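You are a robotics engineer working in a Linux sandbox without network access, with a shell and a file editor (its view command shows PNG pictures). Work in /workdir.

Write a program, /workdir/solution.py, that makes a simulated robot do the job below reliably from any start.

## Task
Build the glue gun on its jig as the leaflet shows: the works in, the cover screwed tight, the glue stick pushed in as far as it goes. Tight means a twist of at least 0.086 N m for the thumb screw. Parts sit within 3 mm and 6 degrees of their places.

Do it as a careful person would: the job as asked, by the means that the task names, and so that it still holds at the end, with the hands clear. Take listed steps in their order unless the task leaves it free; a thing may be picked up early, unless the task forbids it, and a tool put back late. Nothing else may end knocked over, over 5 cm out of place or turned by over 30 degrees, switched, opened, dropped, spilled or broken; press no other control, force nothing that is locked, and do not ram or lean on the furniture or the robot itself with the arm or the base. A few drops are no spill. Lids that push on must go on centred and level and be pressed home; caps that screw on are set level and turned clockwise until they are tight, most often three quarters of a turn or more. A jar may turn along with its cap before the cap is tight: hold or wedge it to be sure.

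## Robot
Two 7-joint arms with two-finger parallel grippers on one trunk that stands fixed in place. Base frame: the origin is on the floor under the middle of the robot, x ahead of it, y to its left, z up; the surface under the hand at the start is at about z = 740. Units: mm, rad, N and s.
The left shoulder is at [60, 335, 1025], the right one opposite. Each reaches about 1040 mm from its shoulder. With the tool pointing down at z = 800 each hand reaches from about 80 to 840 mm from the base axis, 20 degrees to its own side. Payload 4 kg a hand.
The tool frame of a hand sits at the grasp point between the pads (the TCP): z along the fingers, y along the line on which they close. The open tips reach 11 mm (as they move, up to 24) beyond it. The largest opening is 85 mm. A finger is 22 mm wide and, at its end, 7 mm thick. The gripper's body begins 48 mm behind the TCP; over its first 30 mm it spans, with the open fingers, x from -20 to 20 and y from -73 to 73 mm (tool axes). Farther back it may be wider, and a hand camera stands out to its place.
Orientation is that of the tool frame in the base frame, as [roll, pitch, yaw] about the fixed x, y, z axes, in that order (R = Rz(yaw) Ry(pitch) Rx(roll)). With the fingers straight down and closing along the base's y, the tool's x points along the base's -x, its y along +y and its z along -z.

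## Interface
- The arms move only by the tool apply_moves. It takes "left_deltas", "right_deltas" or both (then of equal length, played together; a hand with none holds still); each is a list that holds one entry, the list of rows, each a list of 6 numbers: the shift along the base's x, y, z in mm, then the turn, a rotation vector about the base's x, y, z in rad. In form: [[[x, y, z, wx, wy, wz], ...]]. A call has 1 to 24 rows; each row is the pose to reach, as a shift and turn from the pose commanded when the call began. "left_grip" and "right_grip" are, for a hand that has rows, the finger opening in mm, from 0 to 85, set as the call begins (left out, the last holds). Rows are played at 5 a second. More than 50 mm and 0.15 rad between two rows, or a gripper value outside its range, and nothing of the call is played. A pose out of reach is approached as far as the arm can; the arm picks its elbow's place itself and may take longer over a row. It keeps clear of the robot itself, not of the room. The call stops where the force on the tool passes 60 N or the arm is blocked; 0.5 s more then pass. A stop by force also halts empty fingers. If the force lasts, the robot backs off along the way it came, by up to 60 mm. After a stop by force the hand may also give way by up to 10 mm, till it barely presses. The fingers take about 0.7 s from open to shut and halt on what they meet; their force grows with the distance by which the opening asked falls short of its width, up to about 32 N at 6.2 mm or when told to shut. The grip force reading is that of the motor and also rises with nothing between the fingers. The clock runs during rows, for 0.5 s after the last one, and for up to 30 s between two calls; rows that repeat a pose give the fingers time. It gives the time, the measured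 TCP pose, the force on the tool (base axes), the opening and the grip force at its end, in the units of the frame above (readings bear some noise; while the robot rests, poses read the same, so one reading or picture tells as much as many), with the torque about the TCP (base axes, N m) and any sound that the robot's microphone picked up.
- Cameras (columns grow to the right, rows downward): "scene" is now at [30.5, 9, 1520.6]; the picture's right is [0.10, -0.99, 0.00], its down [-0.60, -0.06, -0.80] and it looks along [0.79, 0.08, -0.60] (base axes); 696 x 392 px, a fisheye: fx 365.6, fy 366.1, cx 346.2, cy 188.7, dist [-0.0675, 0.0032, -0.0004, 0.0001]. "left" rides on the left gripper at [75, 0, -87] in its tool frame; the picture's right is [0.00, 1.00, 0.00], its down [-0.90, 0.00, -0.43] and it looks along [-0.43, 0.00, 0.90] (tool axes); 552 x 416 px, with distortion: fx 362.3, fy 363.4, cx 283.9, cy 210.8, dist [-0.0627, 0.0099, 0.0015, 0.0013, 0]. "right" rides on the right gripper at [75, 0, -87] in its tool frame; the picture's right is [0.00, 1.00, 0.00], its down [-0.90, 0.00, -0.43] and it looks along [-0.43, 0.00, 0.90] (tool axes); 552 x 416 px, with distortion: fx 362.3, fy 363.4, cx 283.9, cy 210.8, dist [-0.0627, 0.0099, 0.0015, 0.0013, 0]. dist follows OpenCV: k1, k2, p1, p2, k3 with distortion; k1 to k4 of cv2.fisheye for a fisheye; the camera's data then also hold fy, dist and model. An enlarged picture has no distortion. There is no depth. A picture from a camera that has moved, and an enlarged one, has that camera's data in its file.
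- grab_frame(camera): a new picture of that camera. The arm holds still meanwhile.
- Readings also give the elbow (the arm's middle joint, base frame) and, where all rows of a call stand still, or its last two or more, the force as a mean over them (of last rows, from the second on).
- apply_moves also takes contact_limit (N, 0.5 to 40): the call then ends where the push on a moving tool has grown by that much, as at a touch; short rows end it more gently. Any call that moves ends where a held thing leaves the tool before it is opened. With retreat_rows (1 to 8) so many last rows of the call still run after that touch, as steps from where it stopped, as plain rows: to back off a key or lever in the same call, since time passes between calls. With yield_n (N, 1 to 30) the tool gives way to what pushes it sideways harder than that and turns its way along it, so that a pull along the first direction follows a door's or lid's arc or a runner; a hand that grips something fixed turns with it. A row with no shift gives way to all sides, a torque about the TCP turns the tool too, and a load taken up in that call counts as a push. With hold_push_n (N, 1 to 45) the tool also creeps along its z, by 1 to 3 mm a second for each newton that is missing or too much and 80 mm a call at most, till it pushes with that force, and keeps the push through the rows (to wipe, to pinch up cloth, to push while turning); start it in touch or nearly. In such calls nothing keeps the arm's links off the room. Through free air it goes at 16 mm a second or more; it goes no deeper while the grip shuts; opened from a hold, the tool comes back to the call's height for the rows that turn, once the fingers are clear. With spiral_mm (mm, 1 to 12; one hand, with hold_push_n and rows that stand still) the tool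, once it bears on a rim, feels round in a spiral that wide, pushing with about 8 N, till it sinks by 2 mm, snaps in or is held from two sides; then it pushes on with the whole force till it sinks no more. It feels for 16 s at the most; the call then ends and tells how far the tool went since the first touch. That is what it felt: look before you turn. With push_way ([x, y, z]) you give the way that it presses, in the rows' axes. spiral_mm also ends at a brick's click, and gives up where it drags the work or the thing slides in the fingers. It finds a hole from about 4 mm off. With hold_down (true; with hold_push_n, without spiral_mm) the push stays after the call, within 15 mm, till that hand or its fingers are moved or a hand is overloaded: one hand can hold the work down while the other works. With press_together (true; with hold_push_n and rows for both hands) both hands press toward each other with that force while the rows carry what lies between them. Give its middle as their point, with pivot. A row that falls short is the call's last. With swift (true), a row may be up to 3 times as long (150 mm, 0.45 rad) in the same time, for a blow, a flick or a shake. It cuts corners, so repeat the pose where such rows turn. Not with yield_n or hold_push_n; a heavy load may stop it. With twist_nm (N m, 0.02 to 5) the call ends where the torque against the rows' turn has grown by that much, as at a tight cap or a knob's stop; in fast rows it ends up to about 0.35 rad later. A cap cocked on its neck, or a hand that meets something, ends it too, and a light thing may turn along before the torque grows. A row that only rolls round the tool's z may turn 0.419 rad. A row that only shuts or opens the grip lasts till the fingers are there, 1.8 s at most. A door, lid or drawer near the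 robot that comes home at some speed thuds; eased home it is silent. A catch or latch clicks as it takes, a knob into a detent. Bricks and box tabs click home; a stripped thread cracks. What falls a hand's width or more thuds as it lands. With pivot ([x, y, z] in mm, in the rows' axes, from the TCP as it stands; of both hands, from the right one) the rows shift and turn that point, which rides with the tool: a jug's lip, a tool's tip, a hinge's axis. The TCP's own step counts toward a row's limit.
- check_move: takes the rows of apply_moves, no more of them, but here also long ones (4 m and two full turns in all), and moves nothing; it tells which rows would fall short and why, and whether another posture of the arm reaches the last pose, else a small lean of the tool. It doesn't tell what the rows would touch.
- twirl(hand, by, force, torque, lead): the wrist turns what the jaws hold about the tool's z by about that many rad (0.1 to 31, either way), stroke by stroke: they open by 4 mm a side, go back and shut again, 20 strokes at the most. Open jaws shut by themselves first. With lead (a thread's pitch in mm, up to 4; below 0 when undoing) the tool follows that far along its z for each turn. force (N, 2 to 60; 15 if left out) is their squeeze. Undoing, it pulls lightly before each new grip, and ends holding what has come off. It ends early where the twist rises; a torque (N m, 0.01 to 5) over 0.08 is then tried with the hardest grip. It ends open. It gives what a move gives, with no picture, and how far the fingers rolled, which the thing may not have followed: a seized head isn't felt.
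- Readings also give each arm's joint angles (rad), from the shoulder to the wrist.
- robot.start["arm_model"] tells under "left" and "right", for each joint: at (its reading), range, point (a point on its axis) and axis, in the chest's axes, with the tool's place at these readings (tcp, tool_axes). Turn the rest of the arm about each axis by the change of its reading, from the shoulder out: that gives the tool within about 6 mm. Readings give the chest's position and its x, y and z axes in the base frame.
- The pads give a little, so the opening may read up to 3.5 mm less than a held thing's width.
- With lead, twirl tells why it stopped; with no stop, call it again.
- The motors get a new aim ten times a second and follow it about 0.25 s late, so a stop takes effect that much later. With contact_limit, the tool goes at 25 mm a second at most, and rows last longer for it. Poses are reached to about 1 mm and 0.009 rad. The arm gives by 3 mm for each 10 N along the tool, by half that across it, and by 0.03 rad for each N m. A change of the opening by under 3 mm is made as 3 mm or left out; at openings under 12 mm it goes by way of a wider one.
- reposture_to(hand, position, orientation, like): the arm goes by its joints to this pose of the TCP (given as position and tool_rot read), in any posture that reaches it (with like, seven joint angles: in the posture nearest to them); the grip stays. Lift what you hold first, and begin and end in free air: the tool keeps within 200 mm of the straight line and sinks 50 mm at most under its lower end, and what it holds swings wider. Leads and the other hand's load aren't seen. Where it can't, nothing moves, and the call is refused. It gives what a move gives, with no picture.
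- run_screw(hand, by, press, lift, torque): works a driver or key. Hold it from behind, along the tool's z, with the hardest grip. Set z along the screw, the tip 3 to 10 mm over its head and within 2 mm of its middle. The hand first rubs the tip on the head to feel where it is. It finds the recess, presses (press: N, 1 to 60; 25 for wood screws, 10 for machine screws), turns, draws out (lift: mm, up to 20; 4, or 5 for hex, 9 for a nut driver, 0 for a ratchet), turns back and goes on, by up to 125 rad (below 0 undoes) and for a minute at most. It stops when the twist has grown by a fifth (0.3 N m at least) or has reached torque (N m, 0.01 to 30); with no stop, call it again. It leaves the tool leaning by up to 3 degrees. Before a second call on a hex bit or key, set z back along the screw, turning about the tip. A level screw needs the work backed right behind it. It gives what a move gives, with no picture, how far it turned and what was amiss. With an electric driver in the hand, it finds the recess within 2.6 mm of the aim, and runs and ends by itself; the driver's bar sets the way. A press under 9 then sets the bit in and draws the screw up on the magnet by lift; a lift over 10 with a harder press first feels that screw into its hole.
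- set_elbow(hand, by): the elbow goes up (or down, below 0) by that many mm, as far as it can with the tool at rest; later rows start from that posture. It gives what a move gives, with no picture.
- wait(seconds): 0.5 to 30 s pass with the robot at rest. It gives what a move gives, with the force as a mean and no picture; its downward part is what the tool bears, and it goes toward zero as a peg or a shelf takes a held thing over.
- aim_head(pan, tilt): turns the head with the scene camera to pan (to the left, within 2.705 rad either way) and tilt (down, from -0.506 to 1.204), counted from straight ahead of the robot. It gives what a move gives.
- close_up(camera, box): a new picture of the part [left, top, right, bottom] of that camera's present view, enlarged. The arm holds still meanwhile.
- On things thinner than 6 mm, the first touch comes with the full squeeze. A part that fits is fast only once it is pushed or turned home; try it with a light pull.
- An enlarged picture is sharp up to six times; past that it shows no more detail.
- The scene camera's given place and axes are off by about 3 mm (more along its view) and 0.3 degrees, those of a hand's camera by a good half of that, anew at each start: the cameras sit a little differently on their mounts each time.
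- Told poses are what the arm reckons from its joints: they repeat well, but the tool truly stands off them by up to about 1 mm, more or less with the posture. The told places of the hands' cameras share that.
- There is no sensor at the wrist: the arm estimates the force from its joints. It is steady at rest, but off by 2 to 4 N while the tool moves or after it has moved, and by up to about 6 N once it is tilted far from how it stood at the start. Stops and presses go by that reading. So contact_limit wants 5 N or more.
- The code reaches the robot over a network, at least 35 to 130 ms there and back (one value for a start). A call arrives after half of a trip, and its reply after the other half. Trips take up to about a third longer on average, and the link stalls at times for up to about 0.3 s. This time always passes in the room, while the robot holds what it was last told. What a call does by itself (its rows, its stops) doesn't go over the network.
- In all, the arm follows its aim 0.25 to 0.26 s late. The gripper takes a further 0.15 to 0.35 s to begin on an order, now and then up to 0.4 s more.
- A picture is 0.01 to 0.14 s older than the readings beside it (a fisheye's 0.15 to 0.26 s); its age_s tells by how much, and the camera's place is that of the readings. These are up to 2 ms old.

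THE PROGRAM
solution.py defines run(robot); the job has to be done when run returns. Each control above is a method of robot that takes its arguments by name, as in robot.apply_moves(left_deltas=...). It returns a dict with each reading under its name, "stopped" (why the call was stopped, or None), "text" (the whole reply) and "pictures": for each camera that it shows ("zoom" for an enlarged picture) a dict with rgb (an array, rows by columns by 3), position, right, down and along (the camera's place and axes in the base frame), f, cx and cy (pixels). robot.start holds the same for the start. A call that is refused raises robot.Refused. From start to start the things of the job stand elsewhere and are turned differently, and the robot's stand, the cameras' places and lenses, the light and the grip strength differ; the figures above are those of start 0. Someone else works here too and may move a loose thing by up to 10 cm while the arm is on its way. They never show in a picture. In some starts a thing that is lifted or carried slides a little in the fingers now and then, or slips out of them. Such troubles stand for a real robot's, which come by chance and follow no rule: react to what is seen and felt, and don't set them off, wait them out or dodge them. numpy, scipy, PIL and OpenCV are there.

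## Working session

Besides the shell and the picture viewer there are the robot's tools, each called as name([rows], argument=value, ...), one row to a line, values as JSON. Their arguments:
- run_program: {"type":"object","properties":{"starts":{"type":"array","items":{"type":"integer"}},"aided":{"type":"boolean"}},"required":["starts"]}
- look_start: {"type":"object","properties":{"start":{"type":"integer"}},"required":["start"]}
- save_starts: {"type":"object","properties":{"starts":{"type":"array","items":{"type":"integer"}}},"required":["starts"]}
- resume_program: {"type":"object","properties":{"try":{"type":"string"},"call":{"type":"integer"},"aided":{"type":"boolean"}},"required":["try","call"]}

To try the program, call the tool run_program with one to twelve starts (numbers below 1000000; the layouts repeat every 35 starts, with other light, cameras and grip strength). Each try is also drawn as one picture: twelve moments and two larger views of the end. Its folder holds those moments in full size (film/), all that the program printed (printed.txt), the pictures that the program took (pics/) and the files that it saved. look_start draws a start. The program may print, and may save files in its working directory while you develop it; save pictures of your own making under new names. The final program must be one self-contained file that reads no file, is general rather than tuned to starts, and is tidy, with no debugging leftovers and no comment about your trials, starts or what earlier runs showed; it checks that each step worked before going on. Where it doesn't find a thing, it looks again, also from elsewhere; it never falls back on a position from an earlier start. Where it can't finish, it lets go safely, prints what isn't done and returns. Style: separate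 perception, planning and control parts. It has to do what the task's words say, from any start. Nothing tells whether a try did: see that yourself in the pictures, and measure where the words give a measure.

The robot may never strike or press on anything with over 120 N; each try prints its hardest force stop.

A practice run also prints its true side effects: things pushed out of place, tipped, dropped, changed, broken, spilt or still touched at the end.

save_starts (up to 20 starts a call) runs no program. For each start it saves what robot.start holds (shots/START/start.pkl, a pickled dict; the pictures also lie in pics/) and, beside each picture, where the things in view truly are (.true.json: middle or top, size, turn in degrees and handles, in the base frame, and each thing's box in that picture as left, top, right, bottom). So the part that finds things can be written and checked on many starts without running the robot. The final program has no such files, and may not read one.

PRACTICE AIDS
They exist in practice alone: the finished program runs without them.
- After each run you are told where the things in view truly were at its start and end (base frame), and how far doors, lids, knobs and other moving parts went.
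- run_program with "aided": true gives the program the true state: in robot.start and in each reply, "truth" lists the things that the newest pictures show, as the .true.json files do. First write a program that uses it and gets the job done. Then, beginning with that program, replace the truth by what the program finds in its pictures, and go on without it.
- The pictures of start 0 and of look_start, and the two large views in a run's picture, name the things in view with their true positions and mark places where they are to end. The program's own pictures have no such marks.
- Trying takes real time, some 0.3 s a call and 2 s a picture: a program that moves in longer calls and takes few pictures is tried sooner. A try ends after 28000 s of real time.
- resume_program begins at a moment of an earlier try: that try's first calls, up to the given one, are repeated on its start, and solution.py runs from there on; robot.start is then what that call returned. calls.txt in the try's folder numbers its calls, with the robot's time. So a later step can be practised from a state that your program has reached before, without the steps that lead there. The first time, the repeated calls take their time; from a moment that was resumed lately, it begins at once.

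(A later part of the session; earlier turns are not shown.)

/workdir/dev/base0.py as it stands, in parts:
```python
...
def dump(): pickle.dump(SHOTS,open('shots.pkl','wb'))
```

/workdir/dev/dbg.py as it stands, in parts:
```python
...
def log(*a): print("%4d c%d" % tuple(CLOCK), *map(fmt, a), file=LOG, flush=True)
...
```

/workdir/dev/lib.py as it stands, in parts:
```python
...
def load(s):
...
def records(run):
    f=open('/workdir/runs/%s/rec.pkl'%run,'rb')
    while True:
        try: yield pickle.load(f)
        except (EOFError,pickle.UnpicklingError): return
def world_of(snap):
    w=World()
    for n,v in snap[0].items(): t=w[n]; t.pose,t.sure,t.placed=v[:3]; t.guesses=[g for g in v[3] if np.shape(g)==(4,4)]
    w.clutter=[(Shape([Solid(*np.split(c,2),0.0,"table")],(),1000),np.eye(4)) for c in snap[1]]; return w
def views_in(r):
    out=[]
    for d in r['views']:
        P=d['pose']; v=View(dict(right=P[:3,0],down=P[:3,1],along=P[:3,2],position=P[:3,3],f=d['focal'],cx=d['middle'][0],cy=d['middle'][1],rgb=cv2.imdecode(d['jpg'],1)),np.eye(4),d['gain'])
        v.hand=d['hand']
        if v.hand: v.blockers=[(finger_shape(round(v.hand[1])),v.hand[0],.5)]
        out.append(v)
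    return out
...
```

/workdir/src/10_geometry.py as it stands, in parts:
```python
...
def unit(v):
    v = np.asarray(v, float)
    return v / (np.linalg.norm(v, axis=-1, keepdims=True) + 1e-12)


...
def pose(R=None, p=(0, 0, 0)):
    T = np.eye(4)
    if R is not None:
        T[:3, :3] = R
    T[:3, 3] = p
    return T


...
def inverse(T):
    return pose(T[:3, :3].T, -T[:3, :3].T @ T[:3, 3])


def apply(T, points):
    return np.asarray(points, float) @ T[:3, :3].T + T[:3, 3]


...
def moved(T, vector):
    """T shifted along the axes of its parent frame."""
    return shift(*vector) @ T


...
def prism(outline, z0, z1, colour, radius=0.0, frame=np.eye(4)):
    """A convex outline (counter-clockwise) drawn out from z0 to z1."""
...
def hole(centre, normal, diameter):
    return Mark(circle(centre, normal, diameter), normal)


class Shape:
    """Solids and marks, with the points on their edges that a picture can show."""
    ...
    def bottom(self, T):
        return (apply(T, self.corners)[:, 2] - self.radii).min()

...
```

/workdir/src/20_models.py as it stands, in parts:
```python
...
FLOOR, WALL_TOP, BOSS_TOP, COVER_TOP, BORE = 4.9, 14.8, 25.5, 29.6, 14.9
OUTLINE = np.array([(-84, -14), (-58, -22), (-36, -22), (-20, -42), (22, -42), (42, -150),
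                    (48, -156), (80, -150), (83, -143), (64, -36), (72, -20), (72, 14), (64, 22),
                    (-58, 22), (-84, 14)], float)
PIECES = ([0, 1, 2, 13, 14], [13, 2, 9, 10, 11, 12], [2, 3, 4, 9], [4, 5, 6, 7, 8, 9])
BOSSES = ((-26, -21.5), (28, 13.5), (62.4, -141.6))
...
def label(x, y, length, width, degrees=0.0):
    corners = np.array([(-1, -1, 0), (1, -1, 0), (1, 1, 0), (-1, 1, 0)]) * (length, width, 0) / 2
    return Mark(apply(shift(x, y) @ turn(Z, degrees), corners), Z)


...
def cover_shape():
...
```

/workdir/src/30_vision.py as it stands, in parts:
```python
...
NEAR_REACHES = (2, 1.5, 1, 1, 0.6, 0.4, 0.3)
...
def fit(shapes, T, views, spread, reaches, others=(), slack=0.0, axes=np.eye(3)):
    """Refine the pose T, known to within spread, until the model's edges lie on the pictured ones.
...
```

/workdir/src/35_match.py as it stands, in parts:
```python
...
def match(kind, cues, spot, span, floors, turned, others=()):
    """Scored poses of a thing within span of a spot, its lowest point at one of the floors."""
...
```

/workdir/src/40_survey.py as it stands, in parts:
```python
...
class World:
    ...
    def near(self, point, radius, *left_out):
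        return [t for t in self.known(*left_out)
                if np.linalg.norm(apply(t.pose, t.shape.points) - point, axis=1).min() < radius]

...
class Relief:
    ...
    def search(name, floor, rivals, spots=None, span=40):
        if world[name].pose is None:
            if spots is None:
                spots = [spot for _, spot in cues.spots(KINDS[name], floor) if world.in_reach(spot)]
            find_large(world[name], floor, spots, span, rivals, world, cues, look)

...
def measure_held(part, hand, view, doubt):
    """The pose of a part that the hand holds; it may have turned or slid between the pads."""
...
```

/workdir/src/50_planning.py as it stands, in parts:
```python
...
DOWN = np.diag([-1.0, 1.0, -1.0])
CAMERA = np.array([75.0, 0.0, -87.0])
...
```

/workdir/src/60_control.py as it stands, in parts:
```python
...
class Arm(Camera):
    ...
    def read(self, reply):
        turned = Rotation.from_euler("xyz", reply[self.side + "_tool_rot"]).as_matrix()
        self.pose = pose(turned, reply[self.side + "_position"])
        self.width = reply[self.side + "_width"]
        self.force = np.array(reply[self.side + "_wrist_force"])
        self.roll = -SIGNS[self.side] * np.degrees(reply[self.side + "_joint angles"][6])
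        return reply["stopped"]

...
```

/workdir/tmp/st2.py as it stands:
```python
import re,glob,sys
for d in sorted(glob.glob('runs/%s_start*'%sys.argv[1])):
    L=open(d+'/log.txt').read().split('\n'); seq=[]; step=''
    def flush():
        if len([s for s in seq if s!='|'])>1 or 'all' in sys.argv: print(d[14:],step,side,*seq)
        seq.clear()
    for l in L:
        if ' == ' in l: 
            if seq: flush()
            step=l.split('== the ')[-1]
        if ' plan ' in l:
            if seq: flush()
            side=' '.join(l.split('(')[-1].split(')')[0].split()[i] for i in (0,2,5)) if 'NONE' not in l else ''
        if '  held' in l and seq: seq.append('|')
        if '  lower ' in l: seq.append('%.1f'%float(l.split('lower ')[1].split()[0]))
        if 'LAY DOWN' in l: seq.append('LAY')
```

run_program(starts=[1,2,3,5,7,8,14,15])

```text
start 1: the program ran to its end; ended at 614 s after 336 calls; force stops 0; side effects: none; picture: runs/040_start1/film.png
truly, at the start (base frame, mm): heater middle [703.0, 132.0, 758.0], turned -90.0 degrees; red stick sleeve middle [619.0, 225.0, 758.0], turned -90.0 degrees; white feed carriage middle [650.0, 155.0, 758.0], turned -90.0 degrees; black stick guide middle [590.0, 59.0, 749.0], turned -15.0 degrees; glue gun trigger middle [476.0, 159.0, 748.0], turned -162.0 degrees; power switch middle [577.0, 207.0, 762.0], turned 122.0 degrees; pilot light module middle [723.0, 200.0, 761.0], turned -95.0 degrees; battery cell middle [526.0, 63.0, 749.0], turned -90.0 degrees; charging module middle [548.0, 210.0, 757.0], turned -90.0 degrees; glue gun cover middle [616.0, -328.0, 755.0], turned -90.0 degrees; long glue stick middle [749.0, -325.0, 763.0], turned -90.0 degrees; thumb screw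 middle [644.0, -196.0, 748.0], turned 22.0 degrees; thumb screw middle [543.0, -295.0, 761.0], turned -90.0 degrees; thumb screw middle [473.0, -325.0, 748.0], turned 25.0 degrees; right gun parts board middle [638.0, -325.0, 752.0], turned -90.0 degrees; glue gun housing middle [623.0, -77.0, 765.0], turned -90.0 degrees
truly, at the end (base frame, mm): heater middle [691.0, 1.0, 767.0], turned -90.0 degrees; red stick sleeve middle [689.0, -54.0, 774.0], turned 90.0 degrees; white feed carriage middle [691.0, -83.0, 771.0], turned -91.0 degrees; black stick guide middle [690.0, -132.0, 767.0], turned 90.0 degrees; glue gun trigger middle [476.0, 159.0, 748.0], turned -162.0 degrees; power switch middle [577.0, 207.0, 762.0], turned 122.0 degrees; pilot light module middle [723.0, 200.0, 761.0], turned -95.0 degrees; battery cell middle [526.0, 63.0, 749.0], turned -90.0 degrees; charging module middle [548.0, 210.0, 757.0], turned -90.0 degrees; glue gun cover middle [623.0, -78.0, 779.0], turned -91.0 degrees; long glue stick middle [689.0, -108.0, 770.0], turned -91.0 degrees; thumb screw middle [704.0, -109.0, 783.0], turned -50.0 degrees; thumb screw middle [548.0, -140.0, 784.0], turned 104.0 degrees; thumb screw middle [669.0, -52.0, 786.0], turned 132.0 degrees; denim shorts middle [597.0, 514.0, 773.0], its own corners (two of the hem, then the upper outer ends) [[587.0, 468.0, 741.0], [717.0, 477.0, 741.0], [715.0, 582.0, 746.0], [567.0, 607.0, 742.0]], the middle of its top edge [673.0, 534.0, 741.0], 18% lying open; right gun parts board middle [638.0, -325.0, 752.0], turned -90.0 degrees
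t 614 calls 336 real 837 cpu 91 MB 365

start 2: the program ran to its end; ended at 620 s after 336 calls; force stops 0; side effects: none; picture: runs/040_start2/film.png
truly, at the start (base frame, mm): heater middle [689.0, 196.0, 758.0], turned -85.0 degrees; red stick sleeve middle [747.0, 296.0, 750.0], turned 99.0 degrees; white feed carriage middle [634.0, 216.0, 758.0], turned -85.0 degrees; black stick guide middle [654.0, 144.0, 758.0], turned 168.0 degrees; glue gun trigger middle [469.0, 25.0, 748.0], turned 106.0 degrees; power switch middle [747.0, 127.0, 754.0], turned 102.0 degrees; pilot light module middle [685.0, 300.0, 761.0], turned -127.0 degrees; battery cell middle [519.0, 187.0, 757.0], turned -96.0 degrees; charging module middle [648.0, 273.0, 757.0], turned -85.0 degrees; glue gun cover middle [616.0, -278.0, 755.0], turned -90.0 degrees; long glue stick middle [749.0, -275.0, 763.0], turned -90.0 degrees; thumb screw middle [543.0, -200.0, 761.0], turned -90.0 degrees; thumb screw middle [709.0, -174.0, 750.0], turned 22.0 degrees; thumb screw middle [501.0, -294.0, 751.0], turned 72.0 degrees; left gun parts board middle [612.0, 219.0, 748.0], turned -85.0 degrees; right gun parts board middle [638.0, -275.0, 752.0], turned -90.0 degrees
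truly, at the end (base frame, mm): heater middle [691.0, 51.0, 767.0], turned -90.0 degrees; red stick sleeve middle [692.0, -4.0, 774.0], turned 88.0 degrees; white feed carriage middle [691.0, -32.0, 771.0], turned 90.0 degrees; black stick guide middle [690.0, -83.0, 768.0], turned 90.0 degrees; glue gun trigger middle [469.0, 25.0, 748.0], turned 106.0 degrees; power switch middle [747.0, 127.0, 754.0], turned 102.0 degrees; pilot light module middle [685.0, 300.0, 761.0], turned -127.0 degrees; battery cell middle [519.0, 187.0, 757.0], turned -96.0 degrees; charging module middle [648.0, 273.0, 757.0], turned -85.0 degrees; glue gun cover middle [624.0, -26.0, 780.0], turned -90.0 degrees; long glue stick middle [690.0, -57.0, 770.0], turned -91.0 degrees; thumb screw middle [704.0, -56.0, 784.0], turned -97.0 degrees; thumb screw middle [549.0, -90.0, 784.0], turned -118.0 degrees; thumb screw middle [669.0, -2.0, 786.0], turned -165.0 degrees; denim shorts middle [597.0, 564.0, 773.0], its own corners (two of the hem, then the upper outer ends) [[587.0, 518.0, 741.0], [717.0, 527.0, 741.0], [715.0, 632.0, 746.0], [567.0, 657.0, 742.0]], the middle of its top edge [673.0, 584.0, 741.0], 18% lying open; left gun parts board middle [612.0, 219.0, 748.0], turned -85.0 degrees
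t 619 calls 336 real 832 cpu 93 MB 371

start 3: the program ran to its end; ended at 557 s after 305 calls; force stops 0; side effects: none; picture: runs/040_start3/film.png
truly, at the start (base frame, mm): heater middle [720.0, 127.0, 758.0], turned -123.0 degrees; red stick sleeve middle [563.0, 197.0, 758.0], turned 15.0 degrees; white feed carriage middle [621.0, 149.0, 758.0], turned 59.0 degrees; black stick guide middle [650.0, 105.0, 758.0], turned -90.0 degrees; glue gun trigger middle [576.0, 110.0, 756.0], turned -90.0 degrees; power switch middle [665.0, 269.0, 746.0], turned 14.0 degrees; pilot light module middle [722.0, 193.0, 761.0], turned 16.0 degrees; battery cell middle [469.0, 137.0, 749.0], turned -92.0 degrees; charging module middle [524.0, 198.0, 757.0], turned -57.0 degrees; glue gun cover middle [616.0, -328.0, 755.0], turned -90.0 degrees; long glue stick middle [749.0, -325.0, 763.0], turned -90.0 degrees; thumb screw middle [543.0, -250.0, 761.0], turned -90.0 degrees; thumb screw middle [543.0, -295.0, 761.0], turned -90.0 degrees; thumb screw middle [479.0, -366.0, 748.0], turned 142.0 degrees; left gun parts board middle [628.0, 160.0, 748.0], turned -90.0 degrees; glue gun jig middle [628.0, -70.0, 750.0], turned -90.0 degrees
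truly, at the end (base frame, mm): heater middle [690.0, 0.0, 767.0], turned -90.0 degrees; red stick sleeve middle [689.0, -48.0, 767.0], turned -89.0 degrees; white feed carriage middle [690.0, -74.0, 770.0], turned 91.0 degrees; black stick guide middle [695.0, -31.0, 787.0], turned -95.0 degrees; glue gun trigger middle [576.0, 110.0, 756.0], turned -90.0 degrees; power switch middle [665.0, 269.0, 746.0], turned 14.0 degrees; pilot light module middle [722.0, 193.0, 761.0], turned 16.0 degrees; battery cell middle [469.0, 137.0, 749.0], turned -92.0 degrees; charging module middle [524.0, 198.0, 757.0], turned -57.0 degrees; glue gun cover middle [616.0, -69.0, 787.0], turned -92.0 degrees; long glue stick middle [691.0, -104.0, 777.0], turned 87.0 degrees; thumb screw middle [533.0, -175.0, 760.0], turned -113.0 degrees; thumb screw middle [694.0, -100.0, 793.0], turned 43.0 degrees; thumb screw middle [661.0, -45.0, 797.0], turned 112.0 degrees; denim shorts middle [597.0, 514.0, 773.0], its own corners (two of the hem, then the upper outer ends) [[587.0, 468.0, 741.0], [717.0, 477.0, 741.0], [715.0, 582.0, 746.0], [567.0, 607.0, 742.0]], the middle of its top edge [673.0, 534.0, 741.0], 18% lying open; right gun parts board middle [638.0, -325.0, 752.0], turned -90.0 degrees
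t 557 calls 305 real 787 cpu 94 MB 364

start 5: the program ran to its end; ended at 806 s after 447 calls; force stops 0; side effects: none; picture: runs/040_start5/film.png
truly, at the start (base frame, mm): heater middle [733.0, 231.0, 758.0], turned -153.0 degrees; red stick sleeve middle [586.0, 317.0, 749.0], turned -172.0 degrees; white feed carriage middle [683.0, 164.0, 758.0], turned -176.0 degrees; black stick guide middle [637.0, 111.0, 751.0], turned 163.0 degrees; glue gun trigger middle [465.0, 169.0, 748.0], turned 152.0 degrees; power switch middle [766.0, 267.0, 746.0], turned 73.0 degrees; pilot light module middle [698.0, 286.0, 761.0], turned -27.0 degrees; battery cell middle [563.0, 107.0, 749.0], turned -94.0 degrees; charging module middle [533.0, 284.0, 757.0], turned -114.0 degrees; glue gun cover middle [616.0, -278.0, 755.0], turned -90.0 degrees; long glue stick middle [749.0, -275.0, 763.0], turned -90.0 degrees; thumb screw middle [561.0, -161.0, 748.0], turned -3.0 degrees; thumb screw middle [543.0, -245.0, 761.0], turned -90.0 degrees; thumb screw middle [482.0, -330.0, 748.0], turned 14.0 degrees; left gun parts board middle [628.0, 210.0, 748.0], turned -90.0 degrees; right gun parts board middle [638.0, -275.0, 752.0], turned -90.0 degrees
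truly, at the end (base frame, mm): heater middle [691.0, 49.0, 767.0], turned -91.0 degrees; red stick sleeve middle [690.0, 0.0, 767.0], turned 90.0 degrees; white feed carriage middle [691.0, -32.0, 767.0], turned 90.0 degrees; black stick guide middle [689.0, -54.0, 767.0], turned 91.0 degrees; glue gun trigger middle [465.0, 169.0, 748.0], turned 152.0 degrees; power switch middle [766.0, 267.0, 746.0], turned 73.0 degrees; pilot light module middle [698.0, 286.0, 761.0], turned -27.0 degrees; battery cell middle [563.0, 107.0, 749.0], turned -94.0 degrees; charging module middle [533.0, 284.0, 757.0], turned -114.0 degrees; glue gun cover middle [624.0, -28.0, 775.0], turned -90.0 degrees; long glue stick middle [690.0, -100.0, 766.0], turned -90.0 degrees; thumb screw middle [704.0, -56.0, 784.0], turned 83.0 degrees; thumb screw middle [669.0, -2.0, 784.0], turned 106.0 degrees; denim shorts middle [597.0, 564.0, 773.0], its own corners (two of the hem, then the upper outer ends) [[587.0, 518.0, 741.0], [717.0, 527.0, 741.0], [715.0, 632.0, 746.0], [567.0, 657.0, 742.0]], the middle of its top edge [673.0, 584.0, 741.0], 18% lying open; right gun parts board middle [638.0, -275.0, 752.0], turned -90.0 degrees; left gun parts board middle [628.0, 210.0, 748.0], turned -90.0 degrees
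t 805 calls 447 real 1032 cpu 119 MB 427

start 7: the program ran to its end; ended at 629 s after 343 calls; force stops 0; side effects: none; picture: runs/040_start7/film.png
truly, at the start (base frame, mm): heater middle [724.0, 211.0, 758.0], turned -12.0 degrees; red stick sleeve middle [581.0, 284.0, 758.0], turned -5.0 degrees; white feed carriage middle [634.0, 214.0, 758.0], turned 103.0 degrees; black stick guide middle [711.0, 165.0, 758.0], turned 177.0 degrees; glue gun trigger middle [553.0, 169.0, 756.0], turned 102.0 degrees; power switch middle [704.0, 260.0, 762.0], turned 74.0 degrees; pilot light module middle [617.0, 299.0, 745.0], turned -130.0 degrees; battery cell middle [485.0, 190.0, 749.0], turned -155.0 degrees; charging module middle [504.0, 253.0, 745.0], turned 60.0 degrees; glue gun cover middle [616.0, -279.0, 755.0], turned -90.0 degrees; long glue stick middle [749.0, -275.0, 763.0], turned -90.0 degrees; thumb screw middle [543.0, -200.0, 761.0], turned -90.0 degrees; thumb screw middle [628.0, -158.0, 748.0], turned -85.0 degrees; thumb screw middle [471.0, -287.0, 748.0], turned 34.0 degrees; left gun parts board middle [629.0, 205.0, 748.0], turned -90.0 degrees; glue gun housing middle [623.0, -28.0, 765.0], turned -90.0 degrees
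truly, at the end (base frame, mm): heater middle [690.0, 50.0, 767.0], turned -89.0 degrees; red stick sleeve middle [690.0, 1.0, 767.0], turned -89.0 degrees; white feed carriage middle [689.0, -19.0, 771.0], turned -75.0 degrees; black stick guide middle [694.0, 22.0, 787.0], turned -93.0 degrees; glue gun trigger middle [553.0, 169.0, 756.0], turned 102.0 degrees; power switch middle [704.0, 260.0, 762.0], turned 74.0 degrees; pilot light module middle [617.0, 299.0, 745.0], turned -111.0 degrees; battery cell middle [485.0, 190.0, 749.0], turned -155.0 degrees; charging module middle [504.0, 253.0, 745.0], turned 60.0 degrees; glue gun cover middle [620.0, -23.0, 790.0], turned -87.0 degrees; long glue stick middle [692.0, -50.0, 779.0], turned -92.0 degrees; thumb screw middle [701.0, -47.0, 787.0], turned 77.0 degrees; thumb screw middle [664.0, 4.0, 799.0], turned 107.0 degrees; denim shorts middle [597.0, 564.0, 773.0], its own corners (two of the hem, then the upper outer ends) [[587.0, 518.0, 741.0], [717.0, 527.0, 741.0], [715.0, 632.0, 746.0], [567.0, 657.0, 742.0]], the middle of its top edge [673.0, 584.0, 741.0], 18% lying open; right gun parts board middle [637.0, -275.0, 752.0], turned -90.0 degrees; left gun parts board middle [629.0, 205.0, 748.0], turned -90.0 degrees
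t 628 calls 343 real 860 cpu 90 MB 367

start 8: the program ran to its end; ended at 865 s after 445 calls; force stops 0; side effects: none; picture: runs/040_start8/film.png
truly, at the start (base frame, mm): heater middle [785.0, 241.0, 758.0], turned -132.0 degrees; red stick sleeve middle [640.0, 359.0, 749.0], turned -140.0 degrees; white feed carriage middle [729.0, 223.0, 758.0], turned 32.0 degrees; black stick guide middle [727.0, 164.0, 749.0], turned -18.0 degrees; glue gun trigger middle [563.0, 228.0, 754.0], turned -51.0 degrees; power switch middle [587.0, 307.0, 762.0], turned -180.0 degrees; pilot light module middle [715.0, 298.0, 761.0], turned 64.0 degrees; battery cell middle [536.0, 111.0, 749.0], turned 10.0 degrees; charging module middle [741.0, 354.0, 749.0], turned 0.0 degrees; glue gun cover middle [643.0, -229.0, 755.0], turned -102.0 degrees; long glue stick middle [773.0, -253.0, 763.0], turned -102.0 degrees; thumb screw middle [653.0, -105.0, 748.0], turned 78.0 degrees; thumb screw middle [711.0, -122.0, 748.0], turned 94.0 degrees; thumb screw middle [557.0, -336.0, 748.0], turned -62.0 degrees; right gun parts board middle [665.0, -230.0, 752.0], turned -102.0 degrees; left gun parts board middle [678.0, 260.0, 748.0], turned -90.0 degrees
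truly, at the end (base frame, mm): heater middle [626.0, 97.0, 767.0], turned -35.0 degrees; red stick sleeve middle [665.0, 69.0, 767.0], turned 144.0 degrees; white feed carriage middle [676.0, 51.0, 770.0], turned 113.0 degrees; black stick guide middle [741.0, -18.0, 769.0], turned -80.0 degrees; glue gun trigger middle [563.0, 228.0, 754.0], turned -51.0 degrees; power switch middle [587.0, 307.0, 762.0], turned -180.0 degrees; pilot light module middle [715.0, 298.0, 761.0], turned 64.0 degrees; battery cell middle [536.0, 111.0, 749.0], turned 10.0 degrees; charging module middle [741.0, 354.0, 749.0], turned 0.0 degrees; glue gun cover middle [675.0, 0.0, 775.0], turned -58.0 degrees; long glue stick middle [736.0, 8.0, 771.0], turned -80.0 degrees; thumb screw middle [699.0, 44.0, 781.0], turned 136.0 degrees; thumb screw middle [757.0, 19.0, 783.0], turned 158.0 degrees; denim shorts middle [647.0, 614.0, 773.0], its own corners (two of the hem, then the upper outer ends) [[637.0, 569.0, 741.0], [767.0, 577.0, 741.0], [765.0, 682.0, 746.0], [617.0, 707.0, 742.0]], the middle of its top edge [723.0, 634.0, 741.0], 18% lying open; right gun parts board middle [665.0, -236.0, 752.0], turned -101.0 degrees
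t 864 calls 445 real 1195 cpu 109 MB 353

start 14: the program ran to its end; ended at 602 s after 313 calls; force stops 0; side effects: none; picture: runs/040_start14/film.png
truly, at the start (base frame, mm): heater middle [771.0, 230.0, 758.0], turned 114.0 degrees; red stick sleeve middle [697.0, 329.0, 758.0], turned 39.0 degrees; white feed carriage middle [653.0, 196.0, 758.0], turned 70.0 degrees; black stick guide middle [700.0, 205.0, 758.0], turned -90.0 degrees; glue gun trigger middle [520.0, 96.0, 748.0], turned 28.0 degrees; power switch middle [763.0, 318.0, 762.0], turned 154.0 degrees; pilot light module middle [715.0, 295.0, 761.0], turned 48.0 degrees; battery cell middle [540.0, 246.0, 749.0], turned -163.0 degrees; charging module middle [632.0, 338.0, 757.0], turned 116.0 degrees; glue gun cover middle [666.0, -228.0, 755.0], turned -90.0 degrees; long glue stick middle [799.0, -225.0, 763.0], turned -90.0 degrees; thumb screw middle [593.0, -150.0, 761.0], turned -90.0 degrees; thumb screw middle [648.0, -125.0, 750.0], turned 16.0 degrees; thumb screw middle [522.0, -227.0, 748.0], turned -2.0 degrees; left gun parts board middle [678.0, 260.0, 748.0], turned -90.0 degrees; right gun parts board middle [688.0, -225.0, 752.0], turned -90.0 degrees
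truly, at the end (base frame, mm): heater middle [740.0, 101.0, 767.0], turned -89.0 degrees; red stick sleeve middle [737.0, 56.0, 778.0], turned 91.0 degrees; white feed carriage middle [738.0, 25.0, 773.0], turned 103.0 degrees; black stick guide middle [740.0, -30.0, 768.0], turned -89.0 degrees; glue gun trigger middle [520.0, 96.0, 748.0], turned 28.0 degrees; power switch middle [763.0, 318.0, 762.0], turned 154.0 degrees; pilot light module middle [715.0, 295.0, 761.0], turned 48.0 degrees; battery cell middle [540.0, 246.0, 749.0], turned -163.0 degrees; charging module middle [632.0, 338.0, 757.0], turned 116.0 degrees; glue gun cover middle [672.0, 25.0, 782.0], turned -89.0 degrees; long glue stick middle [739.0, 6.0, 772.0], turned -88.0 degrees; thumb screw middle [754.0, -3.0, 784.0], turned -35.0 degrees; denim shorts middle [647.0, 614.0, 773.0], its own corners (two of the hem, then the upper outer ends) [[637.0, 569.0, 741.0], [767.0, 577.0, 741.0], [765.0, 682.0, 746.0], [617.0, 707.0, 742.0]], the middle of its top edge [723.0, 634.0, 741.0], 18% lying open
t 602 calls 313 real 778 cpu 90 MB 353

start 15: the program ran to its end; ended at 766 s after 395 calls; force stops 0; side effects: none; picture: runs/040_start15/film.png
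truly, at the start (base frame, mm): heater middle [733.0, 188.0, 758.0], turned -138.0 degrees; red stick sleeve middle [629.0, 208.0, 758.0], turned -22.0 degrees; white feed carriage middle [721.0, 60.0, 748.0], turned 56.0 degrees; black stick guide middle [650.0, 105.0, 758.0], turned -90.0 degrees; glue gun trigger middle [515.0, 127.0, 754.0], turned -58.0 degrees; power switch middle [523.0, 228.0, 762.0], turned 101.0 degrees; pilot light module middle [574.0, 213.0, 761.0], turned -120.0 degrees; battery cell middle [466.0, 58.0, 749.0], turned -121.0 degrees; charging module middle [675.0, 257.0, 750.0], turned 101.0 degrees; glue gun cover middle [616.0, -328.0, 755.0], turned -90.0 degrees; long glue stick middle [749.0, -325.0, 763.0], turned -90.0 degrees; thumb screw middle [585.0, -214.0, 751.0], turned -95.0 degrees; thumb screw middle [704.0, -202.0, 751.0], turned 49.0 degrees; thumb screw middle [472.0, -341.0, 748.0], turned 83.0 degrees; left gun parts board middle [628.0, 160.0, 748.0], turned -90.0 degrees; right gun parts board middle [638.0, -325.0, 752.0], turned -90.0 degrees
truly, at the end (base frame, mm): heater middle [690.0, 0.0, 767.0], turned -90.0 degrees; red stick sleeve middle [690.0, -49.0, 767.0], turned -89.0 degrees; white feed carriage middle [690.0, -81.0, 767.0], turned 90.0 degrees; black stick guide middle [690.0, -130.0, 768.0], turned -89.0 degrees; glue gun trigger middle [514.0, 127.0, 754.0], turned -58.0 degrees; power switch middle [523.0, 228.0, 762.0], turned 101.0 degrees; pilot light module middle [574.0, 213.0, 761.0], turned -120.0 degrees; battery cell middle [466.0, 58.0, 749.0], turned -121.0 degrees; charging module middle [675.0, 257.0, 750.0], turned 101.0 degrees; glue gun cover middle [623.0, -76.0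, 775.0], turned -89.0 degrees; long glue stick middle [690.0, -110.0, 767.0], turned -91.0 degrees; thumb screw middle [668.0, -51.0, 784.0], turned -75.0 degrees; thumb screw middle [704.0, -104.0, 784.0], turned 116.0 degrees; denim shorts middle [597.0, 514.0, 773.0], its own corners (two of the hem, then the upper outer ends) [[587.0, 468.0, 741.0], [717.0, 477.0, 741.0], [715.0, 582.0, 746.0], [567.0, 607.0, 742.0]], the middle of its top edge [673.0, 534.0, 741.0], 18% lying open; right gun parts board middle [638.0, -325.0, 752.0], turned -90.0 degrees; left gun parts board middle [628.0, 160.0, 748.0], turned -90.0 degrees
t 766 calls 395 real 969 cpu 103 MB 365
```

```bash
cd /workdir && python tmp/st2.py 040 all | grep "screw\|cover" | grep final; python tmp/st2.py 040 | grep -v "screw\|cover"; grep -h -A1 "held.*" runs/040_start*/log.txt | grep "anchor housing" | awk '{print $5}' | tr -d '(' | sort -n | head -5 | tr '\n' ' '
```

```text
1 cover right final 0 -0.4
1 screw 1 right final 39 2.5 2.3 2.4 2.1 2.3 2.3 -2.5
1 screw 2 right final 39 6.9 7.0 2.4 2.6 -2.1
1 screw 3 right final 0 -2.1
14 cover right final 5 -1.4
14 screw 1 left final 39 6.6 -2.0
14 screw 2 right final 54 1.8 9.2 LAY
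14 screw 3 right final 0 -1.9
15 cover right final 0 1.1 -0.1
15 screw 1 left final 39 7.4 7.1 2.1 -1.2
15 screw 2 right final 40 2.2 6.7 2.1 -2.2
15 screw 3 right final 39 -2.1
2 cover right final 0 -0.8
2 screw 1 left final 40 8.1 3.1 3.6 -1.3
2 screw 2 right final 5 1.9 5.9 -2.9
2 screw 3 left final 39 7.6 7.2 2.8 2.8 7.1 -2.4
3 cover right final 0 -0.8
3 screw 1 right final 54 -1.7
3 screw 2 right final 0 -2.1
3 screw 3 right final 0 3.2 3.0 2.2 -2.0
5 cover right final 0 -1.3
5 screw 1 left final 39 2.1 2.1 -2.0
5 screw 2 left final 39 1.9 4.9 4.8 0.4
5 screw 3 right final 0 1.8 1.6 2.1 1.8 2.2 -2.1
7 cover right final 0 2.4 0.4
7 screw 1 left final 40 7.6 7.4 1.7 -1.9
7 screw 2 left final 40 2.0 6.7 -2.0
7 screw 3 left final 5 -2.1
8 cover right final 4 -1.0
8 screw 1 right final 40 1.3 1.9 1.0 1.8 1.8 1.6 -2.3
8 screw 2 right final 40 6.2 1.5 -2.7
8 screw 3 right final 39 1.9 1.8 1.6 -2.4
1 sleeve left final 9 6.2 6.0 0.5
15 guide right final 14 5.4 0.1
15 carriage right final 0 8.2 8.1 7.8 8.0 2.0
2 guide left final 14 4.6 -0.1
3 sleeve left final 10 4.5 -0.2
3 heater left final 9 1.7 1.4
5 sleeve left stage 50 10.4 LAY
7 carriage left final 10 5.4 5.6 5.5 4.6 -0.0
8 sleeve left final 35 4.8 0.1
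0.57 0.66 0.68 0.70 0.70 
```

```bash
cd /workdir && for s in 1 15 7; do echo "--- $s"; sed -n '/== the glue stick/,$p' runs/040_start$s/log.txt | grep -A24 "held" | head -26 | cut -c1-135; done
```

```text
--- 1
 556 c313   held ((0.86 56.66) (0.81 77.06)) [ 0.1 -0.1  0.  -0.  -0.  -0.1] n58
 556 c313   anchor cover (0.64 54.14) [-1.  -0.4  0.1] rise -0.13 
 570 c318    feel again 2 True [0.3 1.9 0.8]
 572 c319   bear down left [ 0.1  0.  -0.1 -0.1 -0.1  0. ] F [-9.9  7.  25.6] tilt 0.31
 572 c319  thread
 573 c320     at [228.5  -1.   33. ] F [0.5 0.3 0.6] 
 578 c321     at [174.1   0.2  33.6] F [ 1.8 -7.   0.1] 
 578 c321  drive
 579 c322     at [173.2   0.2  33.6] F [ 1.7 -6.9  0. ] 
 587 c324     at [93.7  0.4 32.3] F [ 0.4 -0.5 -1.5] stop
 589 c325     at [92.2  0.3 33.3] F [ 1.1 -2.8 -0.3] stop
 589 c325    feel again 3 True [ 1.1 -2.8 -0.3]
 590 c326     at [92.7 -0.1 33.3] F [ 3.  -3.  -1.2] 
 593 c328     at [91.3 -1.  69.7] F [ 0.5 -0.1  0.2] 
 607 c335   anchor cover (0.47 252.43) [ 0.7 -0.7 -0.2] rise -1.64 n59
 607 c335   measure stick ok (0.74 0.85 False) at [ 688.1 -106.9  761.4] moved [-1.5 -3.9 -5.7] up (-0.00 0.00 1.00) (n60 n61)
 607 c335   error stick ([-46.6  -1.   -5.5] [ 0.  -0.   0.1]) 
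 614 c336 == end
--- 15
 695 c367   held ((0.83 61.25) (0.84 61.83)) [-0.5 -0.2 -0.1 -0.   0.1  0.1] n66
 695 c367   anchor cover (0.64 50.21) [-1.6  1.   0.3] rise 0.73 
 709 c372    feel again 2 True [0.4 1.5 0.9]
 712 c373   bear down left [ 0.   0.1 -0.1 -0.1 -0.1 -0. ] F [-9.5  7.2 24.4] tilt 0.21
 712 c373  thread
 713 c374     at [228.2  -0.4  34.8] F [ 0.7 -0.5  0.1] 
 716 c375     at [196.3   0.1  34.7] F [ 2.6 -1.   1.9] stop
 718 c376     at [191.8  -0.2  34. ] F [ 1.2 -1.5 -1.2] stop
 720 c377     at [191.6  -0.2  34.2] F [ 2.6 -1.   0.9] stop
 720 c377    feel again 3 True [ 2.6 -1.   0.9]
 723 c378     at [190.4  -0.2  34.2] F [ 0.8 -1.6 -1. ] stop
 726 c379     at [176.8  -0.2  34.1] F [ 0.7 -3.8  0.1] stop
 726 c379  drive
 727 c380     at [176.9  -0.3  34.1] F [ 0.5 -3.9 -0.1] 
 729 c381     at [172.1  -0.4  34.9] F [ 2.1  0.4 -1.8] stop
 737 c383     at [86.9  1.  34.1] F [ 0.7 -9.6  0. ] 
 737 c383    feel again 3 False [ 0.7 -9.6  0. ]
 739 c384     at [88.7  0.3 33.7] F [ 0.8 -1.   1.7] 
 742 c386     at [89.   1.  71.5] F [ 0.3  0.7 -1.9] 
 759 c394   anchor cover (0.53 348.22) [0.1 0.7 0.4] rise -1.13 
 759 c394   measure stick ok (0.80 0.93 False) at [ 689.6 -109.9  764. ] moved [ -2.3 -11.6   0.4] up (-0.00 -0.00 1.00) (n67 n68)
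 759 c394   error stick ([-42.1  -0.1  -2.9] [ 0.   0.  -0.6]) 
 766 c395 == end
--- 7
 557 c314   held ((0.80 22.83) (0.81 22.33)) [-0.4 -0.5 -0.1 -0.   0.1  0.3] n58
 557 c314   anchor cover (0.64 45.78) [-1.  -0.6  0.2] rise 0.06 
 570 c319    feel again 2 True [ 1.  -0.7  0.8]
 572 c320   bear down left [ 0.   0.   0.   0.  -0.1  0. ] F [-9.1  4.  25.3] tilt 0.09
 572 c320  thread
 573 c321     at [229.2  -1.   30.5] F [-0.7  0.1 -0.2] 
 577 c322     at [200.6  -0.8  30.2] F [-2.1  0.4 -0.8] stop
 578 c323     at [199.3  -0.7  30.5] F [-0.7 -0.3 -1.3] stop
 578 c323    feel again 2 True [-0.7 -0.3 -1.3]
 581 c324     at [190.5  -0.8  31.1] F [-0.2  0.  -1.9] stop
 584 c325     at [187.5  -0.4  30.7] F [-0.8  0.6  1. ] stop
 586 c326     at [162.1  -0.8  29.9] F [-2.  -1.  -2.4] 
 586 c326    feel again 3 False [-2.  -1.  -2.4]
 586 c326  drive
 587 c327     at [162.   -0.7  30. ] F [-2.1 -0.8 -2.6] 
 589 c328     at [161.6  -0.7  29.8] F [-2.8 -1.  -3.6] stop
 592 c329     at [160.8  -0.4  30. ] F [ 0.  -0.5 -3.6] stop
 603 c332     at [81.2  0.4 31.9] F [ -3.6 -20.5   5.7] 
 604 c333     at [81.9 -0.4 31.2] F [ 1.4 -2.7  0.5] 
 607 c335     at [80.7 -0.9 67.2] F [-0.2  1.2 -2.5] 
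 622 c342   anchor cover (0.46 192.09) [-1.6  3.4  0.9] rise 0.43 n59
 622 c342   measure stick ok (0.62 0.80 False) at [689.  -56.4 767. ] moved [ -2.2 -15.4  -0.8] up (0.00 0.00 1.00) (n60 n61)
 622 c342   error stick ([-42.8   0.    0.1] [-0.  -0.  -0.7]) 
 628 c343 == end
```

```bash
cd /workdir && cat > tmp/st4.py <<'E'
import re,glob,sys
for d in sorted(glob.glob('runs/%s_start*'%sys.argv[1])):
    L=open(d+'/log.txt').read().split('\n'); seq=[]; step=''; aim='0,0'; final=False
    def flush():
        if seq and final and re.search(sys.argv[2],step): print(d[14:],step,side,*seq)
        seq.clear()
    for l in L:
        if ' == ' in l: flush(); step=l.split('== the ')[-1]
        if ' plan ' in l:
            flush(); final='final' in l
            side=' '.join(l.split('(')[-1].split(')')[0].split()[i] for i in (0,5)) if 'NONE' not in l else ''
        if '  held' in l: aim='0,0'; seq.append('|')
        if '  peck' in l: q=re.search(r'camera (\S+) aside (\S+)',l); aim=q.group(1)+','+q.group(2)
        if '  lower ' in l: seq.append('(%s)%.1f'%(aim,float(l.split('lower ')[1].split()[0])))
        if 'LAY DOWN' in l: seq.append('LAY')
E
python tmp/st4.py 040 screw; sed -n '/== the screw 2/,/== the screw 3/p' runs/040_start14/log.txt | cut -c1-150 | head -30;  sed -n '/== the screw 1/,/== the screw 2/p' runs/040_start1/log.txt | grep -A30 final | cut -c1-150 | head -22
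```

```text
1 screw 1 right 39 | (0,0)2.5 (0.9,-0.5)2.3 (-0.5,-0.9)2.4 (0.4,-1.4)2.1 (-1.4,-0.4)2.3 (-0.9,0.5)2.3 (0.5,0.9)-2.5
1 screw 2 right 39 | (0,0)6.9 (-1.4,-0.4)7.0 (2.2,-0.1)2.4 (1.4,0.4)2.6 (2.7,0.7)-2.1
1 screw 3 right 0 | (0,0)-2.1
14 screw 1 left 39 | (0,0)6.6 (2.0,-0.0)-2.0
14 screw 2 right 54 | (0,0)1.8 (-0.3,1.0)9.2 LAY
14 screw 3 right 0 | (0,0)-1.9
15 screw 1 left 39 | (0,0)7.4 (-2.0,-0.0)7.1 (2.0,0.0)2.1 (2.0,1.0)-1.2
15 screw 2 right 40 | (0,0)2.2 (-0.9,0.5)6.7 (0.9,-0.5)2.1 (1.4,0.4)-2.2
15 screw 3 right 39 | (0,0)-2.1
2 screw 1 left 40 | (0,0)8.1 (1.0,-0.0)3.1 (1.0,-1.0)3.6 (2.0,-0.0)-1.3
2 screw 2 right 5 | (0,0)1.9 (-1.0,-0.3)5.9 (1.0,0.3)-2.9
2 screw 3 left 39 | (0,0)7.6 (-1.0,0.3)7.2 (2.2,0.5)2.8 (1.9,-0.5)2.8 (1.2,0.7)7.1 (2.9,-0.8)-2.4
3 screw 1 right 54 | (0,0)-1.7
3 screw 2 right 0 | (0,0)-2.1
3 screw 3 right 0 | (0,0)3.2 (0.0,-1.0)3.0 (1.0,0.0)2.2 (-1.0,-0.0)-2.0
5 screw 1 left 39 | (0,0)2.1 (1.0,-0.0)2.1 (0.0,1.0)-2.0
5 screw 2 left 39 | (0,0)1.9 (-1.0,-0.0)4.9 (0.0,-1.0)4.8 (-1.0,-1.0)0.4
5 screw 3 right 0 | (0,0)1.8 (1.0,0.3)1.6 (0.3,-1.0)2.1 (1.2,-0.7)1.8 (-1.0,-0.3)2.2 (-0.3,1.0)-2.1
7 screw 1 left 40 | (0,0)7.6 (-2.0,-0.0)7.4 (2.0,0.0)1.7 (2.0,1.0)-1.9
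7 screw 2 left 40 | (0,0)2.0 (-1.0,-0.0)6.7 (1.0,0.0)-2.0
7 screw 3 left 5 | (0,0)-2.1
8 screw 1 right 40 | (0,0)1.3 (-0.9,-0.5)1.9 (-0.5,0.9)1.0 (-1.4,0.4)1.8 (-1.0,1.7)1.8 (-1.9,1.2)1.6 (0.4,1.4)-2.3
8 screw 2 right 40 | (0,0)6.2 (1.4,-0.4)1.5 (2.2,0.1)-2.7
8 screw 3 right 39 | (0,0)1.9 (0.5,0.9)1.8 (0.9,-0.5)1.6 (1.4,0.4)-2.4
 423 c232 == the screw 2
 432 c236   measure screw 2 ok (0.48 0.81 True) at [ 648.7 -125.5  747.7] moved [ 4.5 -0.7 -8.3] up (0.00 1.00 -0.00) (n46 n47)
 432 c236  plan screw (right 16.00 final 18.60 34 54) 4.1s
 454 c243  pick ((0.70 33.71) (0.94 0.54)) width 15.60 
 459 c245   held ((0.76 33.39) (0.76 33.46)) [-0.4 -0.1 -0.1 -0.1  0.8  0.3] n48
 459 c245   anchor cover (0.77 203.10) [-0.5  3.8 -0. ] rise 0.35 
 462 c247   lower 1.78 xy [ 0.2  0.8  0.1 -0.1  0.1] F [-0.4  0.6  6. ]
 464 c248    ! apply_moves stopped in row 4 (right hand): the held thing left the tool; the commanded pose is now the measured one ()
 464 c248   peck 2 toward camera -0.3 aside 1.0 ray 89.89
 466 c250   lower 9.18 xy [-0.1 -1.7 -0.2 -0.   0.1] F [-2.2 -2.6  4.4]
 466 c250  LAY DOWN 0.00
 478 c256   anchor cover (0.65 289.37) [-0.7 -0.4  1.3] rise -0.29 
 478 c256   measure screw 2 ok (0.62 0.58 False) at [754.8  -3.9 783.7] moved [-0.1  1.6 -9.3] up (-0.00 -0.00 1.00) (n49 n50)
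 478 c256   error screw 2 ([ 0.1 -0.2  4.7] [-0.  0. -0.]) 
 478 c256 == the screw 3
 388 c216  plan screw (right 16.00 final 11.69 49 39) 0.6s
 399 c221  pick ((0.73 38.47) (0.53 0.22)) width 15.60 
 403 c223   held ((0.82 36.54) (0.83 38.28)) [ 0.1 -0.1  0.1  0.7  2.  -1.4] n43
 403 c223   anchor cover (0.61 190.81) [ 0.3 -1.1 -0. ] rise 0.79 
 407 c225   lower 2.48 xy [ 0.3 -0.  -0.2 -0.2 -0.1] F [-2.  -1.4  6.5]
 408 c226   peck 2 toward camera 0.9 aside -0.5 ray 77.01
 411 c228   lower 2.28 xy [ 0.3  1.  -0.1 -0.1 -0. ] F [-2.  -1.8  5.8]
 412 c229   peck 3 toward camera -0.5 aside -0.9 ray 77.01
 415 c231   lower 2.38 xy [ 0.7  0.6  0.  -0.2  0. ] F [-1.5 -0.7  7.4]
 416 c232   peck 4 toward camera 0.4 aside -1.4 ray 77.01
 418 c234   lower 2.08 xy [ 1.1  1.1 -0.1 -0.1 -0.1] F [-2.2 -1.8  5.5]
 420 c235   peck 5 toward camera -1.4 aside -0.4 ray 77.01
 422 c237   lower 2.28 xy [ 0.9 -0.6 -0.1 -0.1 -0. ] F [-2.2 -2.1  6.3]
 424 c238   peck 6 toward camera -0.9 aside 0.5 ray 77.01
 426 c240   lower 2.28 xy [ 0.6 -0.8 -0.2 -0.2 -0. ] F [-1.4 -2.7  6.1]
 428 c241   peck 7 toward camera 0.5 aside 0.9 ray 77.01
 430 c243   lower -2.52 xy [-0.9  0.2  0.2 -0.2  0. ] F [ 0.3 -1.6  0.5]
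 440 c249   anchor cover (0.69 451.78) [ 0.1 -0.1 -0. ] rise 0.44 
 440 c249   measure screw 1 ok (0.56 0.58 True) at [669.8 -52.2 782.3] moved [ 0.9 -0.4 -1.7] up (0.00 -0.00 1.00) (n44 n45)
 440 c249   error screw 1 ([-0.  -0.   3.3] [-0. -0. -0.]) 
 440 c249 == the screw 2
```

```bash
cd /workdir && cat > dev/q20.py <<'E'
exec(open('/workdir/dev/lib.py').read())
import re
cv2.setNumThreads(1)
def collect():
    D=[]
    for d in sorted(glob.glob('/workdir/runs/0[34][90]_start*')):
        run=d.split('/')[-1]
        if run[:3] not in('039','040'): continue
        tr={int(l.split()[0]):np.array(l.split()[2:8],float) for l in open(d+'/trace.txt')}
        want={}; step=''
        for l in open(d+'/log.txt'):
            if ' == ' in l: step=l
            if ' plan ' in l: final='final' in l
            c=int(l.split()[1][1:]) if len(l.split())>1 and re.match(r'c\d+$',l.split()[1]) else None
            if '  held' in l: held=c
            if 'LAY' in l: held=None
            if '  lower' in l and 'screw' in step and final and held and float(l.split('lower ')[1].split()[0])<-.5:
                want[held]=(pose(Rotation.from_euler('xyz',tr[c][3:]).as_matrix(),tr[c][:3]),int(step.split()[-1])-1)
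        R={}
        for r in records(run):
            if r['what'] in('held','anchor') and r['call'] in want: R.setdefault(r['call'],[]).append(r)
        D+=[(run,c,*want[c],*R[c]) for c in R if len(R[c])==2]
    pickle.dump(D,open('/workdir/data/screws.pkl','wb'))
if not os.path.exists('/workdir/data/screws.pkl'): collect()
D=pickle.load(open('/workdir/data/screws.pkl','rb'))
def cover_with(r):
    s=cover_shape(); marks=[hole((x,y,0),Z,5.3) for x,y in BOSSES]+[hole((23.5,-21,0),Z,8.7),label(47,-24,10.8,10.8),label(-10,4,40,13),label(52.5,-87.1,24,66,10.5)]+[label(-70+6*i,0,2,16,-15) for i in range(5)]
    return Shape([prism(OUTLINE[p],WALL_TOP-COVER_TOP,0,"yellow",r) for p in PIECES],marks,2.0)
def one(item):
    run,c,hand,k,h,a=item; W=world_of(h['world']); x=W[h['name']]; v=views_in(h)[0]; H=v.hand[0]
    before=inverse(H)@x.pose; T=measure_held(x,H,v,h['doubt']); after=inverse(H)@T; x.pose=T
    cov=W['cover']; P=cov.pose; hole0=apply(P,(*BOSSES[k],0)); u=unit((apply(hand,CAMERA)-hole0)*(1,1,0)); w=np.cross(Z,u)
    ray=np.degrees(np.arccos(unit(v.eye-hole0)[2]))
    others=[(t.shape,t.pose,.5) for t in W.near(a['point'],110,cov) if t.shape.bottom(t.pose)>cov.shape.bottom(P)+1 and t.name!='leaflet']
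    holes={'prior':hole0}
    for name,zs in(('fit',1),('zfix',.02)):
        F=fit(cov.shape,moved(P,-.45*Z),[v],(1,1,zs,.001,.001,.01),NEAR_REACHES,others); holes[name]=apply(F,(*BOSSES[k],0))
    tips={n:apply(hand@G,(0,0,-17)) for n,G in(('pick',before),('held',after))}
    return run,c,ray,{(tn,hn):np.array([(t-q)@u,(t-q)@w]) for tn,t in tips.items() for hn,q in holes.items()},P[2,3]-holes['fit'][2]
if __name__=='__main__':
    from multiprocessing import Pool
    R=Pool(2).map(one,D)
    for lo,hi in((0,45),(45,72),(72,99)):
        G=[r for r in R if lo<=r[2]<hi]; print('ray',lo,hi,len(G))
        for key in (G[0][3] if G else ()):
            e=np.array([r[3][key] for r in G]); print('  ',key,'mean',e.mean(0).round(2),'sd',e.std(0).round(2))
    for r in R:
        if r[2]>45: print(r[0],r[1],'%.0f'%r[2],*['%5.1f'%r[3][k][0] for k in r[3]],'rise %.1f'%r[4])
E
OMP_NUM_THREADS=1 timeout 560 python dev/q20.py
```

```text
ray 0 45 23
   ('pick', 'prior') mean [0.1 0.2] sd [0.75 0.68]
   ('pick', 'fit') mean [0.31 0.15] sd [0.75 0.43]
   ('pick', 'zfix') mean [0.11 0.18] sd [0.71 0.41]
   ('held', 'prior') mean [0.08 0.18] sd [0.64 0.71]
   ('held', 'fit') mean [0.29 0.13] sd [0.6 0.4]
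   ('held', 'zfix') mean [0.1  0.16] sd [0.52 0.4 ]
ray 45 72 27
   ('pick', 'prior') mean [-0.22  0.23] sd [1.07 0.42]
   ('pick', 'fit') mean [0.69 0.03] sd [1.04 0.51]
   ('pick', 'zfix') mean [0.27 0.07] sd [1.08 0.52]
   ('held', 'prior') mean [0.04 0.31] sd [0.95 0.52]
   ('held', 'fit') mean [0.94 0.11] sd [1.01 0.43]
   ('held', 'zfix') mean [0.52 0.15] sd [1.02 0.42]
ray 72 99 1
   ('pick', 'prior') mean [-0.34 -0.04] sd [0. 0.]
   ('pick', 'fit') mean [0.71 0.48] sd [0. 0.]
   ('pick', 'zfix') mean [0.32 0.5 ] sd [0. 0.]
   ('held', 'prior') mean [-0.46 -0.68] sd [0. 0.]
   ('held', 'fit') mean [ 0.59 -0.16] sd [0. 0.]
   ('held', 'zfix') mean [ 0.2  -0.14] sd [0. 0.]
039_start0 748 59  -1.1   0.0  -0.4  -1.3  -0.2  -0.6 rise 0.7
039_start1 448 60  -0.7   0.3   0.2  -0.3   0.7   0.6 rise 0.5
039_start14 1006 73  -0.3   0.7   0.3  -0.5   0.6   0.2 rise 0.6
039_start15 639 60  -2.4  -1.2  -0.9  -1.9  -0.7  -0.5 rise 0.3
039_start15 948 60   0.4   0.1   0.3   0.8   0.4   0.7 rise 0.3
039_start15 1070 60  -1.4  -0.8  -0.3  -0.3   0.3   0.8 rise 0.2
039_start19 481 60   0.7   0.4   0.9   0.2  -0.1   0.3 rise 0.2
039_start2 689 59  -0.4   0.7   0.3  -0.3   0.9   0.5 rise 0.8
039_start4 502 60  -0.4   0.5   0.7  -0.2   0.8   0.9 rise 0.4
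039_start5 473 57  -1.8   0.1  -0.9  -1.4   0.5  -0.5 rise 1.1
039_start5 595 60  -1.7  -0.7  -2.4  -0.7   0.3  -1.4 rise 1.2
039_start6 487 60  -0.6   0.6   0.1  -0.7   0.5  -0.0 rise 0.8
039_start7 426 59  -0.3   0.4   0.6  -0.5   0.2   0.3 rise 0.4
039_start7 650 61  -0.8  -0.6  -1.7   0.2   0.3  -0.7 rise 1.3
040_start1 223 60  -1.0   0.2  -0.5  -0.4   0.7   0.1 rise 0.9
040_start1 260 60   1.7   2.9   1.6   1.9   3.1   1.8 rise 1.0
040_start14 220 61  -0.3   1.4   0.8   0.3   2.0   1.5 rise 0.8
040_start15 255 60   0.1   1.8   2.0   0.4   2.1   2.3 rise 0.3
040_start15 286 60   0.1   1.3   0.7   0.4   1.7   1.1 rise 0.8
040_start15 348 60  -0.2   0.2   0.7   0.0   0.4   0.9 rise 0.2
040_start2 199 59  -0.1   0.5  -0.4  -0.0   0.5  -0.3 rise -0.4
040_start2 276 59   0.8   2.5   2.2   1.6   3.4   3.0 rise 0.7
040_start5 308 60  -1.5   0.4   0.1  -1.4   0.5   0.2 rise 0.7
040_start7 217 60   0.0   1.4   0.7   0.6   1.9   1.3 rise 0.8
040_start7 266 60   1.1   1.4   2.5   0.8   1.0   2.1 rise -0.2
040_start8 242 59   0.3  -0.0  -0.6   0.2  -0.2  -0.7 rise 0.8
040_start8 296 60   2.2   3.0   0.8   2.0   2.8   0.6 rise 1.5
040_start8 338 60   1.4   1.6   0.1   1.1   1.2  -0.3 rise 1.4
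```

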